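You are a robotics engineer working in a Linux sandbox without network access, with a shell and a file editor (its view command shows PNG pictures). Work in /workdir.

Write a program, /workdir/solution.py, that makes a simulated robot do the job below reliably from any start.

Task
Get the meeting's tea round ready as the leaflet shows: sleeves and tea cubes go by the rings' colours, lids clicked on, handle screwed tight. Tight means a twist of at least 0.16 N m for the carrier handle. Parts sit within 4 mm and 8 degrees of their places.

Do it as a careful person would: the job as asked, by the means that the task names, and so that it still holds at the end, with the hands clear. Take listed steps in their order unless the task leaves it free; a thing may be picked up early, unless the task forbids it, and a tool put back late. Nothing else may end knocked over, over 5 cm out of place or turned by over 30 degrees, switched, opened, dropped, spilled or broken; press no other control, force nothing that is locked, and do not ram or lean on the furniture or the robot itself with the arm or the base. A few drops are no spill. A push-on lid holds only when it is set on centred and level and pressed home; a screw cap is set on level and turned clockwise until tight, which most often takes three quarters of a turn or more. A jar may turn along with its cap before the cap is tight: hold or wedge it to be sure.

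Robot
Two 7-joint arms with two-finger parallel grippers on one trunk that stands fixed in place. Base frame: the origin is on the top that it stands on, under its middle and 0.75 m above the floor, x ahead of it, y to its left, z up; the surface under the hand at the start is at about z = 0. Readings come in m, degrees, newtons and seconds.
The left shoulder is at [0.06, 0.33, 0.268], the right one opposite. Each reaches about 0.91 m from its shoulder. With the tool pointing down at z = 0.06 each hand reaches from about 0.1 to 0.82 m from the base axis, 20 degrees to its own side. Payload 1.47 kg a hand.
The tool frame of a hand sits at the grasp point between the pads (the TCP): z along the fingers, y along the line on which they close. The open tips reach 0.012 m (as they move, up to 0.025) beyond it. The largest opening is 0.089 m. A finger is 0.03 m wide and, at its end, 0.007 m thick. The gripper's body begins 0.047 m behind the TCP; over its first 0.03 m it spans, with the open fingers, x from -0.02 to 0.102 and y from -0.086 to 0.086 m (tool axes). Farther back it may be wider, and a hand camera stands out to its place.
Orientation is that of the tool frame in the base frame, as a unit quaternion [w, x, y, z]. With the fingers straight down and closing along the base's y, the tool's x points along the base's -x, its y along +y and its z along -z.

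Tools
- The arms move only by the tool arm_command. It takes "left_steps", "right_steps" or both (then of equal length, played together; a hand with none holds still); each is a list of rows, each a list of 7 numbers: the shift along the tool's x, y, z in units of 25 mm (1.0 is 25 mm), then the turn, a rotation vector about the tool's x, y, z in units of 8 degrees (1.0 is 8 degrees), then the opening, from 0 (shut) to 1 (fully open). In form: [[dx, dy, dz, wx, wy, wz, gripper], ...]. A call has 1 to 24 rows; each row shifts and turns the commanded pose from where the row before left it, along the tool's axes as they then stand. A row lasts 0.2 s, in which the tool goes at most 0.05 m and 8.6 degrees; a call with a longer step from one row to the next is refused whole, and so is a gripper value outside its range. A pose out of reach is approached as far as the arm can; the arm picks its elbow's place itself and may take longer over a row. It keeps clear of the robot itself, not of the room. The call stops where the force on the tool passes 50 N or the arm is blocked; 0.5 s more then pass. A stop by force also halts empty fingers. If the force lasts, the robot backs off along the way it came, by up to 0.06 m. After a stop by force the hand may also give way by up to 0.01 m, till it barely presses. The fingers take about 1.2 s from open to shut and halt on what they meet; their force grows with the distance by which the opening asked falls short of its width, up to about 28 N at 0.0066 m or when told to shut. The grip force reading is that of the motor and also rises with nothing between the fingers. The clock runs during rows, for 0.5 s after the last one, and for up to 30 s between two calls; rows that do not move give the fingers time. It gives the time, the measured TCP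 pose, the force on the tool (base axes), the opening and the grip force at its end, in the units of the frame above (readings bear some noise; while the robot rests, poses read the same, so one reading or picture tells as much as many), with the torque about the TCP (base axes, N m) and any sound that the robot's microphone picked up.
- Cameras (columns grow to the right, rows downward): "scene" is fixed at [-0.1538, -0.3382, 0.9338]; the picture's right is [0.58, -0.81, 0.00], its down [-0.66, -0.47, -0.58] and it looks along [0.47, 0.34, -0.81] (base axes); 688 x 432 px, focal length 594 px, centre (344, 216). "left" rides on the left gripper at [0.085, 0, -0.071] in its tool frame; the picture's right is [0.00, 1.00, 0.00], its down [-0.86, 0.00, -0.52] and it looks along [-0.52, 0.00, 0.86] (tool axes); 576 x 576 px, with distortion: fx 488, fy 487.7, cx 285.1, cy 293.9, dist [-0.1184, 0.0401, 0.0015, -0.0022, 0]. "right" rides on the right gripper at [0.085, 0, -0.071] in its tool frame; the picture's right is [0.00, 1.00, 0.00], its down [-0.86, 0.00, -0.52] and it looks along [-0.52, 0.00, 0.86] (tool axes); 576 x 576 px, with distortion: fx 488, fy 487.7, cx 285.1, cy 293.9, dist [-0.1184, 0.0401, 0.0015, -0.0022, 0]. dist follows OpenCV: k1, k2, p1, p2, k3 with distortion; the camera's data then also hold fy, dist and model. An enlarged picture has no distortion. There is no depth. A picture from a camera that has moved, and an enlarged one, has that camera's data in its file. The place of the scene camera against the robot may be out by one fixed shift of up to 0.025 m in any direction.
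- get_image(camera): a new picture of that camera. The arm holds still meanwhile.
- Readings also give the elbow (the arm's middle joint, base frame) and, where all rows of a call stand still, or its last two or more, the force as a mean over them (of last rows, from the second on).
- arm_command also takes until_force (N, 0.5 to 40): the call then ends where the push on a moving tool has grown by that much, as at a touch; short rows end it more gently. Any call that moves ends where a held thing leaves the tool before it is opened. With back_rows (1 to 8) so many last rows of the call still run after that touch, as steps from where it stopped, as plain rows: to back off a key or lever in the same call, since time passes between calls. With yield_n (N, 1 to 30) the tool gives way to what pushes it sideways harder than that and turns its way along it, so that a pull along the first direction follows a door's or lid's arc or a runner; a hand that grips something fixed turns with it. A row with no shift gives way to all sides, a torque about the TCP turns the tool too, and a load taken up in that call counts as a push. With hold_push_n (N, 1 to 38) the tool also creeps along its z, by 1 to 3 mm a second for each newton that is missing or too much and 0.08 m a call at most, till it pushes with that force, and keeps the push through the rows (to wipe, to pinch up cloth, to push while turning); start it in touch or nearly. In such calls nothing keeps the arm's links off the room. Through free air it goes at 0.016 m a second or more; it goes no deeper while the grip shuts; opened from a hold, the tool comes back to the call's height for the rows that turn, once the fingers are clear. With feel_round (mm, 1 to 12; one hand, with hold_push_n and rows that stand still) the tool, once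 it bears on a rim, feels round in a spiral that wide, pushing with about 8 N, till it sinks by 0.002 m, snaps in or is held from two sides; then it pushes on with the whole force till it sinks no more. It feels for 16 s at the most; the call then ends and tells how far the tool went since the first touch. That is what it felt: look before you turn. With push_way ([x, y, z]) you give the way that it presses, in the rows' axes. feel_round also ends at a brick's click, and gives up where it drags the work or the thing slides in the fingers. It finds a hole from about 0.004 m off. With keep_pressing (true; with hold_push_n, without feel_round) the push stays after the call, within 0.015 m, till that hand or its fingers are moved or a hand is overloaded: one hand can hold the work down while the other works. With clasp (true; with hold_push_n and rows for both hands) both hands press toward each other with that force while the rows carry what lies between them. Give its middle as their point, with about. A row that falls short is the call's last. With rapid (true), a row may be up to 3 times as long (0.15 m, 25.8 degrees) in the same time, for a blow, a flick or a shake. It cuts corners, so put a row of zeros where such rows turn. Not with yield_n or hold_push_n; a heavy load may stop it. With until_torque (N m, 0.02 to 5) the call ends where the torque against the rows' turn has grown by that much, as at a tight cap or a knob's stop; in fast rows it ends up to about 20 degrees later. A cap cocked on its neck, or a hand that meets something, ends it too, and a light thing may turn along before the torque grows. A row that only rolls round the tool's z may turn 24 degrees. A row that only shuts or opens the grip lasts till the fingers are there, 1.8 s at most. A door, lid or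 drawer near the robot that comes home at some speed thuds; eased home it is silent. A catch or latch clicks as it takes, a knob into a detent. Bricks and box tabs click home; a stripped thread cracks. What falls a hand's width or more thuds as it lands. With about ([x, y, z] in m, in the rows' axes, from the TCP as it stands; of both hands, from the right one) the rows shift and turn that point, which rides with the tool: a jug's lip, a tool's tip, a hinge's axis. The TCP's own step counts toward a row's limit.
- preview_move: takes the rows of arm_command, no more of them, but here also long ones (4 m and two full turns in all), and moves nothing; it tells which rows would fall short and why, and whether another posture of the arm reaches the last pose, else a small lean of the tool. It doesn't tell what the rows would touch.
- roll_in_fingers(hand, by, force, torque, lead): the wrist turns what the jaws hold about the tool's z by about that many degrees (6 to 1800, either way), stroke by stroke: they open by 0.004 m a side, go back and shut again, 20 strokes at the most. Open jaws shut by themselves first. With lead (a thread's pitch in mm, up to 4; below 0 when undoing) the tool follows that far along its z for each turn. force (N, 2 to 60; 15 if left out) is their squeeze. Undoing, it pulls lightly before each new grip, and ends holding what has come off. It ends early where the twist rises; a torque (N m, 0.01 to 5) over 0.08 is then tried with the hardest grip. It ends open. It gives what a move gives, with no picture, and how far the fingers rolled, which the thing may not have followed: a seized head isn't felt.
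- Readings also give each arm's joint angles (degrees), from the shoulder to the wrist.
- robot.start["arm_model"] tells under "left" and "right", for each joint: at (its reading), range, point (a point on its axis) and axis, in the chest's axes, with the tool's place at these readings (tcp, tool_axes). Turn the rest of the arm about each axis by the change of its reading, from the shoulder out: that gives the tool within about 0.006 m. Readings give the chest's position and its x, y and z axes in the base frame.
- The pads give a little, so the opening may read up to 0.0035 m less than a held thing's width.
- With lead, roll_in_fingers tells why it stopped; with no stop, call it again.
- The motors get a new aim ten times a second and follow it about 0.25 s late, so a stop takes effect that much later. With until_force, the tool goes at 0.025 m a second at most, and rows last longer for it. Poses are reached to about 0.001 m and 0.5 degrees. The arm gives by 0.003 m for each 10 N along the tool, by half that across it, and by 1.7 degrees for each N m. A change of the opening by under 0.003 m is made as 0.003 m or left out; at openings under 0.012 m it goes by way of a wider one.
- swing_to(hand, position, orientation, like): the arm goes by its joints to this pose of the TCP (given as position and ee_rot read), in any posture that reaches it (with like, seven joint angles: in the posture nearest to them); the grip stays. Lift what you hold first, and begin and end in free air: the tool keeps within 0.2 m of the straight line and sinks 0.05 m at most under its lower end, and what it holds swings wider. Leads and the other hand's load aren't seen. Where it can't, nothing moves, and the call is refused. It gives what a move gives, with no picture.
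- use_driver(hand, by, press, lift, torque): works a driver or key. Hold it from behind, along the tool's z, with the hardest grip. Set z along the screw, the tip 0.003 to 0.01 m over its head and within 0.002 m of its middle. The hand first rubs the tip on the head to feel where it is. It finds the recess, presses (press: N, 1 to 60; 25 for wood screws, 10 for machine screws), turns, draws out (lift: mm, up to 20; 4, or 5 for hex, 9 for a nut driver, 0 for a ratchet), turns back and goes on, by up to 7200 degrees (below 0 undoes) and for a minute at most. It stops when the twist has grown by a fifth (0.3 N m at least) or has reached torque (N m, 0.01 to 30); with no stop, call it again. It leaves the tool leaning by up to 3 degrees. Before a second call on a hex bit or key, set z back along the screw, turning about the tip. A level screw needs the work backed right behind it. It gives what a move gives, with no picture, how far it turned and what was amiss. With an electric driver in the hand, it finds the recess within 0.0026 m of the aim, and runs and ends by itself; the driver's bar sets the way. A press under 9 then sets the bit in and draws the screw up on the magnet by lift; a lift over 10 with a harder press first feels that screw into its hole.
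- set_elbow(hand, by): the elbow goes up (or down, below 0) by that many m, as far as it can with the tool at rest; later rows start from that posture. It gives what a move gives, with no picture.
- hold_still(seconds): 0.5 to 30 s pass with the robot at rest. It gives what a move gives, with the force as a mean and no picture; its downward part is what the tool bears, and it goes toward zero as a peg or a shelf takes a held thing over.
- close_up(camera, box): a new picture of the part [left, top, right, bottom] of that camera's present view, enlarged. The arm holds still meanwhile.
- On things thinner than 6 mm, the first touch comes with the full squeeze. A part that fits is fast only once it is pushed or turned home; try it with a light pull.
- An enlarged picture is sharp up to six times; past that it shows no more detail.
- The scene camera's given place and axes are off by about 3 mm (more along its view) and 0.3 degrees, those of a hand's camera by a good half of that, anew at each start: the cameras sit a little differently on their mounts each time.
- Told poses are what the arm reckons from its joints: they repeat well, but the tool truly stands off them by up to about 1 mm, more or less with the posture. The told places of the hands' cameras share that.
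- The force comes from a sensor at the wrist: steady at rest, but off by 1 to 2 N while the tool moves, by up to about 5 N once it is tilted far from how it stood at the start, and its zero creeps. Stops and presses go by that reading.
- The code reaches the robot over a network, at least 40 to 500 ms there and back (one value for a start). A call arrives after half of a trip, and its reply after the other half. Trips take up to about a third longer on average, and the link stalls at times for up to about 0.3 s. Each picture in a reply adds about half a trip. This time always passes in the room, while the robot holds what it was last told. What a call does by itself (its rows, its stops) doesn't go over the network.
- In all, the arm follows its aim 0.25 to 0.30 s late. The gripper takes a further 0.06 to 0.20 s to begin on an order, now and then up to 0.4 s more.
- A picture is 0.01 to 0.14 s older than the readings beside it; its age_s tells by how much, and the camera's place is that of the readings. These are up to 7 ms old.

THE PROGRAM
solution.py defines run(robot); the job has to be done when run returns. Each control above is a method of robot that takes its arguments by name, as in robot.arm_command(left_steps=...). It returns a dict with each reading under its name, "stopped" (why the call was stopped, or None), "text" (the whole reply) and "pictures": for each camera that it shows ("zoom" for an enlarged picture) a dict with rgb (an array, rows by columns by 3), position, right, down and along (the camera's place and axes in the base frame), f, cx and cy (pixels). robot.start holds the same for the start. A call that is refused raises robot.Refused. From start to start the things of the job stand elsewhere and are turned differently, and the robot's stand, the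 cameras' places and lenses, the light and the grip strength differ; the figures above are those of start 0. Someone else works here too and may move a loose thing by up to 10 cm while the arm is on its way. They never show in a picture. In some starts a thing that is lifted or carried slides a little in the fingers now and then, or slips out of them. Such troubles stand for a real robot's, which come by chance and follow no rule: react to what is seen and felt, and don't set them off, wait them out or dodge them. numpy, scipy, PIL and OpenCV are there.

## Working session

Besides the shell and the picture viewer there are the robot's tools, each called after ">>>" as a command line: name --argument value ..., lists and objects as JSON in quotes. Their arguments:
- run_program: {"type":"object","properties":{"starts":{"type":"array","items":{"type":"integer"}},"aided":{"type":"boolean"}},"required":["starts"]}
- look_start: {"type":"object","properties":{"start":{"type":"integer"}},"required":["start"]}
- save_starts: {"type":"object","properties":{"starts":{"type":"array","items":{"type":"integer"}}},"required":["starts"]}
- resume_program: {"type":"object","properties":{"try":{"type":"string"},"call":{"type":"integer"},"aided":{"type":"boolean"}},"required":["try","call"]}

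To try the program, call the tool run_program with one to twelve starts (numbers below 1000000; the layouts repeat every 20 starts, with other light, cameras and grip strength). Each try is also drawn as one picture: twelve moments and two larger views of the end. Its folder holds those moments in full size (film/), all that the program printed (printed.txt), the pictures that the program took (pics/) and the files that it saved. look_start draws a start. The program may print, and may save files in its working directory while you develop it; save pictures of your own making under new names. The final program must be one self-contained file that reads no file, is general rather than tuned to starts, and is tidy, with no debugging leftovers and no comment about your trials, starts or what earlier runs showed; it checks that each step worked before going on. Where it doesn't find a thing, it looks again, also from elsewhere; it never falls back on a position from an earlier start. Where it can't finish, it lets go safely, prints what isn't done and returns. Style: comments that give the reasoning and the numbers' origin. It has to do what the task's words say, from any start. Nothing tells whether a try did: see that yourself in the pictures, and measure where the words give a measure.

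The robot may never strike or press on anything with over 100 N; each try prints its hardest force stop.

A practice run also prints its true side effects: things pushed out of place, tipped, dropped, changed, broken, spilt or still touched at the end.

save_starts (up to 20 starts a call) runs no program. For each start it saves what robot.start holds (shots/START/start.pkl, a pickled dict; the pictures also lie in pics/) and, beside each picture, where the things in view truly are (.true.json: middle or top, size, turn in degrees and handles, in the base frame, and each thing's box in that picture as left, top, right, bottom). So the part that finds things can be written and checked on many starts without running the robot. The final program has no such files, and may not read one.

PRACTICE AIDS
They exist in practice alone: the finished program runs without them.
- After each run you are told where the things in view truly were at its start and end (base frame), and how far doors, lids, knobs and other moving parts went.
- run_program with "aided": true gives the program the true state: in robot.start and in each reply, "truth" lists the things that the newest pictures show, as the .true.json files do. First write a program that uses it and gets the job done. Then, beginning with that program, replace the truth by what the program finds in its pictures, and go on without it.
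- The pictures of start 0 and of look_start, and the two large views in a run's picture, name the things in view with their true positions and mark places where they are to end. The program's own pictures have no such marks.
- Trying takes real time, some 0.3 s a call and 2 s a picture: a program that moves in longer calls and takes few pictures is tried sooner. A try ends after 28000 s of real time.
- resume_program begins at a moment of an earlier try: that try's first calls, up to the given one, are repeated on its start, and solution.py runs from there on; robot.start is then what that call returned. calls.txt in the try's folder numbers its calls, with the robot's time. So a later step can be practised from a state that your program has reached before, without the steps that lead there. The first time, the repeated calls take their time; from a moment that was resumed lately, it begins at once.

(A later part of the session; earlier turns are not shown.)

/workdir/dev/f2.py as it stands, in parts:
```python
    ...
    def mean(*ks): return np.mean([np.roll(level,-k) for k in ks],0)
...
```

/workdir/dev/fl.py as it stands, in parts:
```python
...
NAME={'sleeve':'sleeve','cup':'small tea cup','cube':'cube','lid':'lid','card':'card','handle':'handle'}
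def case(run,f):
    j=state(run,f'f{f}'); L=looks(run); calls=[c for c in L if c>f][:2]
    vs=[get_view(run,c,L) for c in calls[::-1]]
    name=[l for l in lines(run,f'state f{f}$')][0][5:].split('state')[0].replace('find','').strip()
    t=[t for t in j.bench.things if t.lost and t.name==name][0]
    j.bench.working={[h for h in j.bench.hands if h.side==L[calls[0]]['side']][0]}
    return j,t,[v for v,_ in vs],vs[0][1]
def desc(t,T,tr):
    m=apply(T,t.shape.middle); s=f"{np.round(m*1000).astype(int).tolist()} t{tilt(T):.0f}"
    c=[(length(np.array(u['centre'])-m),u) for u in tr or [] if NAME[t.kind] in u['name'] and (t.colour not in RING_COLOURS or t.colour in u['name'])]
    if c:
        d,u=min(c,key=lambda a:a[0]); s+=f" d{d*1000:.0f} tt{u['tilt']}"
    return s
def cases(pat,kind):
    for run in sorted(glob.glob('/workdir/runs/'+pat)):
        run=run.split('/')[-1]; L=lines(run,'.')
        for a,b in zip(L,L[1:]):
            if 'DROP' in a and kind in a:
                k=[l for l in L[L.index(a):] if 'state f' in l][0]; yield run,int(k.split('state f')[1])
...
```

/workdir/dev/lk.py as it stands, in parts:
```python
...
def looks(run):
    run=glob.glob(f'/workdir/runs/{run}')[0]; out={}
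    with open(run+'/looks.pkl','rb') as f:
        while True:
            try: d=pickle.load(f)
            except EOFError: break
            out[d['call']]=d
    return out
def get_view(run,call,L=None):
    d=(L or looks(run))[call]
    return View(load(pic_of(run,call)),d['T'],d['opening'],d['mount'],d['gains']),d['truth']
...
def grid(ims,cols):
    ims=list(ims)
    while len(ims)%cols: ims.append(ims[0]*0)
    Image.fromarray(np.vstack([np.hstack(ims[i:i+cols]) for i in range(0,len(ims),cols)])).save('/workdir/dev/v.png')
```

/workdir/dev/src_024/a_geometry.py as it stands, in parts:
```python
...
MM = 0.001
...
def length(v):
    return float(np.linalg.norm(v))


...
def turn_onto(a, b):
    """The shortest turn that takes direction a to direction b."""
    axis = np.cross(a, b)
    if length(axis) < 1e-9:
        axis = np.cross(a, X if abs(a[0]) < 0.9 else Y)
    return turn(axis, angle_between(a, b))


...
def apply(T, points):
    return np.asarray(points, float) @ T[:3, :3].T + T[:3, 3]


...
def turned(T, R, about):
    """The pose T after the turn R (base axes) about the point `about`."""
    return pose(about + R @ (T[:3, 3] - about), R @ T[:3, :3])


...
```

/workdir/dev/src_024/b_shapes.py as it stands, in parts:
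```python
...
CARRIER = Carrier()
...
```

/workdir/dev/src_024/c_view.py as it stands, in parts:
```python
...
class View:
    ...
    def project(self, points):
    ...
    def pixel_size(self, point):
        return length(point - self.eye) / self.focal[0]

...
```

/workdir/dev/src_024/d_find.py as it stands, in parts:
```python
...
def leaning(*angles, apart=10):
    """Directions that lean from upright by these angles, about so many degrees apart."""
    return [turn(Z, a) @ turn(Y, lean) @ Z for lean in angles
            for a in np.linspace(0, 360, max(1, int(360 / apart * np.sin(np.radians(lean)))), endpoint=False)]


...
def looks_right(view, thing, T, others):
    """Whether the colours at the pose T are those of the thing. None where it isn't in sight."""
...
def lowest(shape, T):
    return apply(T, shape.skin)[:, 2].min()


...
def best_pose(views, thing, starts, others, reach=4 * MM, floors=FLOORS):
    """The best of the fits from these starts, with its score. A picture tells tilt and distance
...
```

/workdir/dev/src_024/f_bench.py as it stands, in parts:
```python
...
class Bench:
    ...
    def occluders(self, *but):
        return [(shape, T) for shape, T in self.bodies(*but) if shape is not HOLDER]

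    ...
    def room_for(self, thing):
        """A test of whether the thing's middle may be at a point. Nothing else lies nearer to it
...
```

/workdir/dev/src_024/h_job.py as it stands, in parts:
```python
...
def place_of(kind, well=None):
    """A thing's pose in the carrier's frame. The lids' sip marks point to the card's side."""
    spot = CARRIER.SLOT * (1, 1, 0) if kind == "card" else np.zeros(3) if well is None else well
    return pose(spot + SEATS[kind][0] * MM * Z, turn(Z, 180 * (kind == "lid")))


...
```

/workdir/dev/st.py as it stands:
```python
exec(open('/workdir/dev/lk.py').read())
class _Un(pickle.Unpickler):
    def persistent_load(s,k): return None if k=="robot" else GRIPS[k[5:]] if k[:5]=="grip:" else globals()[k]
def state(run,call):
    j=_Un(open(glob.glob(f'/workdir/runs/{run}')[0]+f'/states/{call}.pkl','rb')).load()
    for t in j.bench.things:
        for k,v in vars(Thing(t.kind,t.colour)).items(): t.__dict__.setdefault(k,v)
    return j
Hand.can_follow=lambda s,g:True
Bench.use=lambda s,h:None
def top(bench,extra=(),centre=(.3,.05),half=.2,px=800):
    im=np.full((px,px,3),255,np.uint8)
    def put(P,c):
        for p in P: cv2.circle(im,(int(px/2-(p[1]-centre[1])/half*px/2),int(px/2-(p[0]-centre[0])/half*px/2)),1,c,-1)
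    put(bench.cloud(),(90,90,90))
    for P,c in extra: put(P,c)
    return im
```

```bash
cd /workdir; grep -n -A22 'state f614' runs/024_start68/trace.txt | cut -c1-210; echo; grep -A22 'state f690' runs/024_start65/trace.txt | cut -c1-210 | head -16; echo; grep -A24 'state f651' runs/024_start73/trace.txt | cut -c1-210
```

```text
212:1184 find lid state f614
213-1199 search#624 cpu24 found ['lid@[436,-118,16] t180 err[-0.3,-0.1,-0.5] tt180 yaw-173'] missing []
214-1199 take lid call 624 real1906
215-1199 plan lid NONE cpu0.0 
216-1199 plan lid NONE cpu0.8 
217-1234 plan lid right lean64/52 roll48/28 open79 goal[347, -275] cpu17.0 
218-1240   inspect#630 lid 0.90 @[436,-117,17] t180 err[-0.2,0.8,-0.5] tt180 yaw-173 
219-1245   inspect#633 lid 0.84 @[436,-118,18] t176 err[-0.3,0.3,1.4] tt180 yaw-173 
220-1254   load#638 lid 0.98 0.98 @[341,-281,88] t67 err[0.6,0.4,-1.1] tt67 yaw12 w 66.6 moved [-0.6, -0.0, -0.1]
221-1266   inspect#647 lid 0.32 @[221,-393,44] t0 LOST
222-1266 search#647 cpu11 found ['lid@[303,-305,16] t14 err[-9.6,-2.1,-0.7] tt180 yaw47'] missing []
223-1266 take lid call 647 real1999
224-1266 plan lid right lean14/0 roll21/153 open66 goal[335, 2] cpu0.1 
225-1281   inspect#651 lid 0.41 @[306,-305,17] t0 err[-7.2,-1.5,-0.5] tt180 yaw43 LOST
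226-1281 search#651 cpu6 found ['lid@[313,-303,18] t177 err[0.4,0.4,0.9] tt180 yaw-75'] missing []
227-1281   take FAILED lid
228-1281 take lid call 651 real2018
229-1292 plan lid left lean9/0 roll61/-73 open66 goal[431, 98] cpu0.1 
230-1297   inspect#657 lid 0.96 @[486,435,14] t9 err[0.0,-0.1,-0.7] tt10 yaw26 
231-1301 plan lid left lean10/0 roll32/-72 open66 goal[431, 98] cpu0.1 
232-1309   inspect#666 lid 0.93 @[486,435,15] t9 err[-0.0,0.4,-0.4] tt10 yaw-2 
233-1319 DROP lid at [432, 98, 115]
234-1321 find lid state f671

1263 find card state f690
1274 search#699 cpu2 found ['card@[283,48,62] t9 err[0.9,1.0,-1.6] tt9 yaw-1'] missing []
1274 take card call 699 real2037
1274 plan card left lean9/0 roll-38/-38 open18 goal[282, 49] cpu0.0 
1279   inspect#703 card 1.00 @[282,51,59] t0 err[0.3,4.4,-5.0] tt9 yaw0 
1279 plan card left lean0/0 roll-39/-38 open18 goal[282, 49] cpu0.0 
1285   inspect#708 card 1.00 @[283,48,62] t9 err[0.6,0.7,-1.8] tt9 yaw0 
1287   take FAILED card
1287 take card call 710 real2049
1287 plan card left lean9/0 roll-38/-38 open18 goal[282, 49] cpu0.0 
1289   inspect#714 card 1.00 @[282,51,59] t0 err[0.3,4.5,-5.0] tt9 yaw-0 
1289 plan card left lean0/0 roll-39/-38 open18 goal[282, 49] cpu0.0 
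1296   inspect#719 card 1.00 @[282,47,62] t9 err[0.5,0.3,-1.5] tt9 yaw0 
1298   take FAILED card
1298 take card call 721 real2060
1298 plan card left lean9/0 roll-38/-38 open18 goal[282, 49] cpu0.0 

1160 find card state f651
1174 search#661 cpu5 found ['card@[247,141,16] t90 err[-3.7,-1.1,1.7] tt80 yaw-84'] missing []
1174 take card call 661 real1822
1174 plan card NONE cpu0.0 
1183 plan card NONE cpu0.6 refused2 (joint 2, 4 at its end (1 is at the shoul)
1183 plan card left lean5/0 roll-135/-20 open70 goal[319, 429] cpu0.6 
1193   inspect#671 card 0.99 @[252,142,13] t81 err[0.8,-0.3,-0.9] tt80 yaw-1 
1193 plan card NONE cpu0.0 
1193 plan card NONE cpu0.2 
1193 plan card left lean9/0 roll45/15 open70 goal[390, 351] cpu0.5 
1206   inspect#678 card 0.94 @[251,141,13] t80 err[-0.2,-0.6,-0.9] tt80 yaw-0 
1214   load#684 card 1.0 1.0 @[412,358,26] t90 err[-1.2,0.1,-1.5] tt90 yaw22 w 56.0 moved [-0.4, -0.0, 0.2]
1226   inspect#694 card 0.93 @[412,357,9] t89 err[-0.6,-0.6,-1.5] tt90 yaw3 
1226 take card call 694 real1891
1226 plan card NONE cpu0.0 
1226 plan card NONE cpu0.1 
1226 plan card NONE cpu0.2 
1226   take FAILED card
1226 take card call 694 real1892
1226 plan card NONE cpu0.0 
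1226 plan card NONE cpu0.1 
1226 plan card NONE cpu0.2 
1226   take FAILED card
1226 take card call 694 real1892
1226 plan card NONE cpu0.0 
```

```bash
cd /workdir/dev; sed -n 630,650p ../runs/024_start68/calls.txt | cut -c1-170; cat > j5.py <<'E'
exec(open('/workdir/dev/fl.py').read())
L=looks('024_start68'); ims=[]
for c in (633,638,647,651):
    v,tr=get_view('024_start68',c,L); ims.append(cv2.resize(gam(v.raw,1.4),(450,450)))
    print(c,np.round(v.tool[:3,3]*1000),np.round(v.tool[:3,2],2),[(u['centre'],u['tilt']) for u in tr if 'lid' in u['name']])
grid(ims,2)
E
python3 j5.py
```

```text
630 1240.2 s get_image
631 1244.0 s arm_command
632 1245.2 s hold_still
633 1245.5 s get_image
634 1247.9 s arm_command
635 1248.8 s arm_command
636 1252.8 s arm_command
637 1254.0 s hold_still
638 1254.2 s get_image
639 1255.7 s arm_command
640 1257.0 s arm_command
641 1258.4 s arm_command
642 1259.8 s arm_command
643 1262.0 s arm_command
644 1263.5 s arm_command
645 1264.6 s arm_command
646 1265.8 s hold_still
647 1266.0 s get_image
648 1277.2 s preview_move
649 1280.0 s arm_command
650 1281.2 s hold_still
633 [ 433. -129.   35.] [ 0.21  0.87 -0.44] [([0.486, 0.435, 0.015], 10), ([0.436, -0.118, 0.017], 180), ([0.335, 0.098, 0.078], 0)]
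638 [ 356. -267.   92.] [-0.56 -0.5  -0.66] [([0.486, 0.435, 0.015], 10), ([0.34, -0.281, 0.089], 67), ([0.335, 0.098, 0.078], 0)]
647 [ 398. -231.  116.] [-0.59 -0.52 -0.62] [([0.486, 0.435, 0.015], 10), ([0.313, -0.303, 0.017], 180), ([0.335, 0.098, 0.078], 0)]
651 [ 287. -319.  106.] [ 0.18  0.16 -0.97] [([0.486, 0.435, 0.015], 10), ([0.313, -0.303, 0.017], 180), ([0.335, 0.098, 0.078], 0)]
```

View /workdir/dev/v.png

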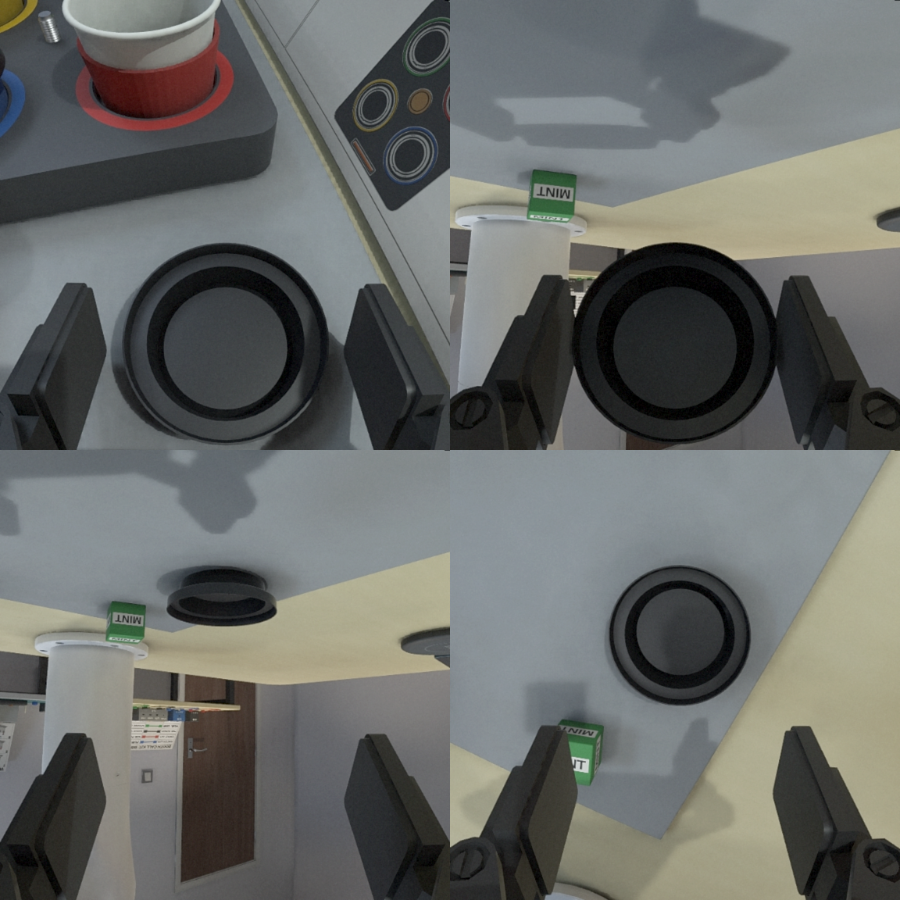

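```bash
cd /workdir/dev; cat > j6.py <<'E'
exec(open('/workdir/dev/fl.py').read())
ims=[]
for s,f in ((68,251),(68,282),(72,328),(76,275),(73,200),(68,671),(76,485),(62,542)):
    run=f'024_start{s}'; j,t,vs,tr=case(run,f); c=t.middle*(1,1,0)+.05*Z
    v=vs[0]; u=v.project(c); r=.13/v.pixel_size(c)
    ims.append(cv2.resize(cv2.getRectSubPix(gam(v.raw,1.4),(int(2*r),int(2*r)),tuple(map(float,u))),(360,360)))
    print(s,f,np.round(t.middle*1000),[(np.round(np.array(u['centre'])*1000).astype(int).tolist(),u['tilt']) for u in tr if NAME[t.kind] in u['name'] and length((np.array(u['centre'])-c)[:2])<.15])
grid(ims,4)
E
python3 j6.py
```

```text
68 251 [429.  99. 106.] [([430, 98, 44], 0)]
68 282 [429.  99. 106.] [([430, 98, 44], 0)]
72 328 [431.   2. 105.] [([430, 2, 44], 0), ([334, 97, 44], 0), ([335, 2, 44], 0)]
76 275 [431.  -1.  98.] [([430, -2, 44], 0), ([334, -1, 44], 0)]
73 200 [335.  52.  60.] [([430, 148, 44], 0), ([430, 52, 44], 0), ([334, 149, 44], 0), ([334, 52, 46], 21)]
68 671 [431.  98.  93.] [([431, 98, 79], 0), ([335, 98, 78], 0)]
76 485 [430.  -2.  93.] [([431, -3, 79], 0), ([335, -2, 78], 0)]
62 542 [430.   1.  93.] [([431, 2, 79], 0), ([334, 98, 78], 0)]
```

View /workdir/dev/v.png

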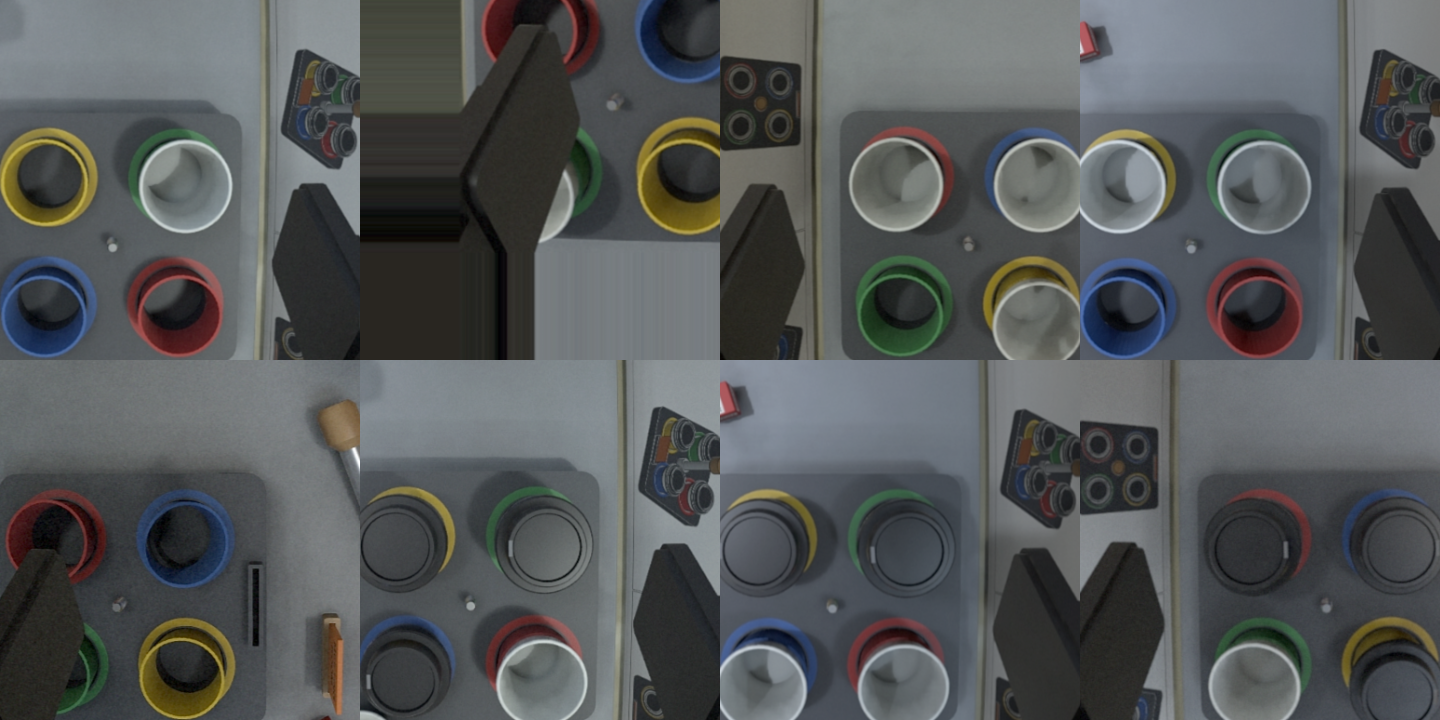

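```bash
cd /workdir/dev; cat > j7.py <<'E'
exec(open('/workdir/dev/fl.py').read())
def seats(kind): return [place_of(kind)] if kind in('card','handle') else [place_of(kind,w) for w in CARRIER.WELLS]
for kind in sys.argv[1:]:
  for run,f in cases('024*',kind):
    j,t,vs,tr=case(run,f); oth=j.bench.occluders(); al=j.bench.room_for(t); out=[]; t0=time.time()
    for s in seats(t.kind):
        S=j.bench.carrier@s; m=apply(S,t.shape.middle)
        if not al(m): continue
        sc,T=best_pose(vs,t,[S]+[turned(S,turn_onto(Z,u),m) for u in leaning(18,apart=20)],oth,4*MM,[lowest(t.shape,S)])
        vd=[v for v in (looks_right(v,t,T,oth) for v in vs) if v is not None]
        if sc>.45: out.append(f"{sc:.2f}{'' if vd and np.mean(vd)>=.5 else 'c'} "+desc(t,T,tr))
    if out: print(run[9:],f,kind,f'{time.time()-t0:.0f}s',' | '.join(out),flush=True)
E
(python3 j7.py lid card > /tmp/a.txt 2>&1 &); timeout 570 python3 j7.py sleeve cup; sleep 20; cat /tmp/a.txt
```

```text
62 66 sleeve 2s 0.45c [333, 3, 43] t6 d70 tt0
62 109 sleeve 2s 0.72 [430, 3, 38] t13 d9 tt18
65 66 sleeve 2s 0.52c [334, 0, 47] t14 d89 tt0 | 0.48c [427, 1, 48] t7 d129 tt0 | 0.58c [431, 98, 39] t22 d208 tt0
65 150 sleeve 0s 0.52c [430, 3, 39] t4 d178 tt0
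65 196 sleeve 0s 0.48 [433, 1, 44] t0 d115 tt0
68 66 sleeve 1s 0.51c [336, 4, 48] t5 d116 tt0 | 0.51c [427, 2, 44] t0 d112 tt0
68 109 sleeve 1s 0.48 [430, 96, 44] t0 d42 tt0
68 152 sleeve 1s 0.80 [429, 2, 46] t15 d1 tt16
68 198 sleeve 1s 0.45 [333, 4, 44] t0 d61 tt0
72 109 sleeve 1s 0.52 [431, 3, 44] t0 d33 tt0
72 149 sleeve 1s 0.56c [335, 4, 42] t14 d145 tt0 | 0.48 [430, 96, 44] t0 d49 tt0
72 195 sleeve 0s 0.50 [336, 0, 44] t0 d54 tt0
73 66 sleeve 1s 0.56 [333, 146, 47] t4 d16 tt0
73 108 sleeve 1s 0.45 [430, 52, 39] t13 d99 tt0
73 153 sleeve 1s 0.50 [431, 147, 46] t14 d50 tt0
73 200 sleeve 0s 0.69 [333, 53, 44] t0 d3 tt21
76 66 sleeve 1s 0.49 [337, -4, 44] t0 d73 tt0 | 0.49c [429, -99, 46] t15 d89 tt0 | 0.49c [428, 0, 44] t0 d115 tt0
76 109 sleeve 1s 0.49 [432, -100, 48] t8 d105 tt0
76 152 sleeve 1s 0.48 [428, -1, 44] t0 d103 tt0
76 192 sleeve 0s 0.51 [335, -101, 46] t12 d60 tt31
62 237 cup 1s 0.49c [332, 99, 40] t12 d270 tt0
62 281 cup 1s 0.53c [335, 4, 39] t15 d95 tt0 | 0.61c [433, 0, 40] t10 d140 tt0 | 0.59c [431, 96, 37] t6 d77 tt0
62 330 cup 1s 0.71c [337, -1, 32] t5 d100 tt0
65 236 cup 1s 0.59c [335, 8, 41] t4 d214 tt0 | 0.54c [330, 97, 44] t0 d154 tt0 | 0.54c [428, 5, 44] t13 d211 tt0 | 0.60c [431, 98, 36] t14 d179 tt0
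65 324 cup 1s 0.52c [333, -2, 44] t0 d99 tt0 | 0.52c [433, 2, 44] t15 d95 tt0
65 393 cup 0s 0.56c [336, 4, 44] t0 d93 tt0
68 251 cup 1s 0.53c [337, 5, 40] t10 d132 tt0 | 0.55c [337, 101, 37] t11 d94 tt0 | 0.49c [432, 5, 44] t0 d93 tt0 | 0.99 [430, 98, 44] t0 d0 tt0
68 282 cup 1s 0.47c [335, 2, 44] t0 d76 tt37 | 0.50c [427, 3, 44] t0 d96 tt0 | 0.80 [430, 98, 44] t0 d1 tt0
68 311 cup 1s 0.57c [335, -1, 38] t7 d73 tt37 | 0.61c [334, 94, 40] t5 d96 tt0 | 0.55c [433, -1, 44] t0 d99 tt0 | 0.97 [430, 98, 44] t0 d0 tt0
68 358 cup 1s 0.63c [332, 98, 35] t4 d98 tt0 | 0.53 [430, 98, 44] t0 d0 tt0
72 239 cup 1s 0.64c [336, 6, 44] t0 d197 tt0 | 0.52c [428, 95, 44] t0 d158 tt0
72 284 cup 1s 0.62c [431, 3, 32] t13 d135 tt0
72 328 cup 1s 1.00 [430, 2, 44] t0 d0 tt0 | 0.48c [429, 96, 44] t0 d94 tt0
73 264 cup 1s 0.46c [333, 53, 40] t13 d95 tt0 | 0.47c [428, 56, 44] t0 d131 tt0 | 0.48c [429, 148, 44] t0 d95 tt0
76 234 cup 1s 0.68c [335, 0, 35] t2 d148 tt0
76 275 cup 1s 0.97 [431, -3, 44] t0 d1 tt0
76 308 cup 1s 0.67c [335, -98, 34] t2 d98 tt0 | 0.49c [432, -95, 44] t0 d93 tt0 | 0.67 [432, -3, 44] t0 d2 tt0
76 372 cup 1s 0.47 [432, -94, 38] t8 d35 tt38 | 0.97 [432, -3, 44] t0 d1 tt0
62 430 lid 3s 0.87 [336, 2, 78] t0 d378 tt10 | 0.48c [334, 99, 76] t8 d362 tt12 | 0.50c [431, 2, 78] t9 d349 tt10 | 0.61c [433, 97, 77] t11 d370 tt11
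62 488 lid 3s 0.93 [335, 98, 78] t0 d1 tt0 | 0.49c [432, 95, 75] t12 d97 tt0
62 542 lid 1s 0.88 [432, 2, 78] t0 d1 tt0 | 0.51c [432, 99, 78] t14 d97 tt0
62 605 lid 1s 0.47c [433, 1, 78] t14 d97 tt0 | 0.93 [431, 98, 78] t0 d1 tt0
65 442 lid 2s 0.58 [335, 0, 78] t0 d328 tt0 | 0.54c [335, 98, 79] t10 d309 tt0 | 0.48c [431, 3, 78] t0 d310 tt0 | 0.58c [429, 98, 76] t7 d316 tt0
65 495 lid 1s 0.96 [334, 97, 78] t0 d1 tt0 | 0.49c [430, 3, 78] t0 d135 tt0 | 0.49c [431, 98, 78] t0 d97 tt0
65 561 lid 1s 0.92 [430, 2, 78] t0 d1 tt0 | 0.54c [431, 98, 77] t7 d96 tt0
65 605 lid 1s 0.89 [430, 1, 78] t0 d1 tt0 | 0.96 [430, 96, 78] t0 d1 tt0
68 476 lid 2s 0.95 [334, 98, 78] t0 d1 tt0 | 0.70 [431, 96, 78] t10 d97 tt0
68 528 lid 2s 0.63 [335, 2, 73] t10 d97 tt0
68 614 lid 1s 0.53 [337, 1, 78] t0 d97 tt0 | 0.48c [430, 2, 80] t6 d135 tt0 | 0.64c [433, 99, 74] t13 d98 tt0
68 671 lid 2s 0.50c [431, 0, 78] t15 d98 tt0 | 0.99 [430, 98, 78] t0 d1 tt0
72 383 lid 2s 0.50c [334, 3, 81] t8 d101 tt7 | 0.65 [335, 103, 78] t0 d2 tt7 | 0.46c [431, 0, 74] t14 d141 tt7 | 0.48c [430, 97, 76] t11 d96 tt7
72 440 lid 1s 0.51c [334, 1, 78] t0 d97 tt0 | 0.47c [429, 0, 77] t15 d100 tt0 | 0.73 [429, 99, 72] t10 d11 tt0
72 532 lid 1s 0.96 [335, 2, 78] t0 d95 tt0 | 0.68 [430, 95, 80] t14 d20 tt0
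72 587 lid 1s 0.59 [431, 95, 77] t14 d17 tt0
73 410 lid 2s 0.60 [333, 49, 78] t0 d365 tt10 | 0.59c [335, 149, 76] t13 d307 tt0 | 0.61c [430, 50, 80] t15 d337 tt10 | 0.67c [431, 148, 76] t7 d316 tt0
73 469 lid 1s 0.94 [333, 148, 78] t0 d1 tt0 | 0.50c [431, 53, 77] t12 d137 tt0 | 0.49c [431, 148, 75] t12 d98 tt0
73 525 lid 1s 0.52c [432, 50, 75] t11 d106 tt8 | 0.68 [430, 155, 78] t0 d3 tt8
73 578 lid 0s 0.58c [432, 51, 81] t14 d39 tt57
76 485 lid 1s 0.91 [430, -4, 78] t0 d1 tt0
76 537 lid 1s 0.96 [336, -99, 78] t0 d97 tt0 | 0.51c [432, -98, 77] t8 d95 tt0 | 0.62 [432, -3, 79] t5 d1 tt0
76 571 lid 1s 0.97 [432, -99, 78] t0 d2 tt0 | 0.91 [432, -3, 78] t0 d1 tt0
65 690 card 0s 1.00 [283, 48, 62] t9 d2 tt9
```

```bash
cd /workdir; grep -A26 'state f640' runs/024_start76/trace.txt | cut -c1-200; echo; grep -B3 -A3 'left the tool' runs/024_start72/trace.txt | cut -c1-200; grep -c 'left the tool' runs/02[0234]*/trace.txt | grep -v ':0'
```

```text
1315 find card state f640
1327 search#649 cpu10 found ['card@[223,-2,30] t4 err[0.6,-2.2,-0.8] tt0 yaw3'] missing ['lid']
1327 take card call 649 real2006
1327 plan card right lean4/0 roll29/39 open18 goal[282, -51] cpu0.0 
1341   inspect#653 card 1.00 @[222,0,31] t0 err[0.2,-0.4,-0.0] tt0 yaw1 
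1341 plan card right lean0/0 roll27/39 open18 goal[282, -51] cpu0.0 
1348   inspect#658 card 0.83 @[222,0,31] t0 err[0.1,0.2,-0.0] tt0 yaw1 
1351    #660  | the held thing left the tool [222.5, -0.2, 118.9] w 0.0 F [-0.2, -0.8, -0.6] M 0.02
1351 find card state f660
1364 search#669 cpu9 found ['card@[222,-2,31] t0 err[0.4,-0.7,-0.0] tt0 yaw2'] missing ['lid']
1364 take card call 669 real2053
1364 plan card right lean0/0 roll29/39 open18 goal[282, -51] cpu0.0 
1377   inspect#673 card 0.98 @[222,-1,31] t0 err[0.2,0.1,-0.0] tt0 yaw-0 
1383   inspect#676 card 0.85 @[222,-1,31] t0 err[0.5,0.5,-0.0] tt0 yaw-0 
1386    #678  | the held thing left the tool [222.7, -0.4, 118.8] w 0.0 F [-0.4, -0.5, -0.1] M 0.01
1386 find card state f678
1399 search#687 cpu10 found ['card@[219,-2,31] t0 err[-2.2,-0.6,-0.0] tt5 yaw2'] missing ['lid']
1399 take card call 687 real2103
1399 plan card right lean0/0 roll28/39 open18 goal[282, -51] cpu0.0 
1414   inspect#691 card 0.98 @[221,-1,31] t6 err[-0.1,0.0,-0.1] tt5 yaw0 
1414 plan card right lean6/0 roll26/39 open18 goal[282, -51] cpu0.0 
1420   inspect#696 card 0.88 @[221,-2,30] t5 err[-0.5,-0.8,-0.9] tt5 yaw0 
1428   load#702 card 1.0 1.0 @[283,-51,82] t0 err[-0.2,-1.8,-1.4] tt0 yaw-0 w 4.0 moved [0.1, -0.1, 0.0]
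1428   aim [282.4, -51.5] carrier [382.4, -51.0] 0.3 0.95
1440   enter True -0.8 at [282.4, -51.5] F [-0.3, -0.9, -0.1] stop
1444   inspect#713 card 0.88 @[282,-51,59] t3 err[0.6,-0.7,-0.3] tt3 yaw0 
1444   => card OK 0.42

1280 GAVE UP the lid would not go into its place
1280 take card call 679 real2074
1284 plan card right lean0/0 roll21/30 open18 goal[283, 50] cpu0.0 
1290    #683  | the held thing left the tool [224.7, 72.6, 135.2] w 18.4 F [0.4, -0.5, 0.0] M 0.0
1293   inspect#687 card 0.97 @[219,101,31] t0 err[-2.5,0.6,-0.0] tt6 yaw-0 
1293 plan card right lean0/0 roll20/30 open18 goal[283, 50] cpu0.0 
1299   inspect#692 card 0.63 @[218,99,30] t1 err[-2.6,-0.9,-1.2] tt6 yaw0 
runs/020_start30/trace.txt:1
runs/022_start52/trace.txt:1
runs/022_start53/trace.txt:1
runs/022_start57/trace.txt:2
runs/023_start67/trace.txt:1
runs/023_start71/trace.txt:1
runs/024_start72/trace.txt:1
runs/024_start76/trace.txt:3
```

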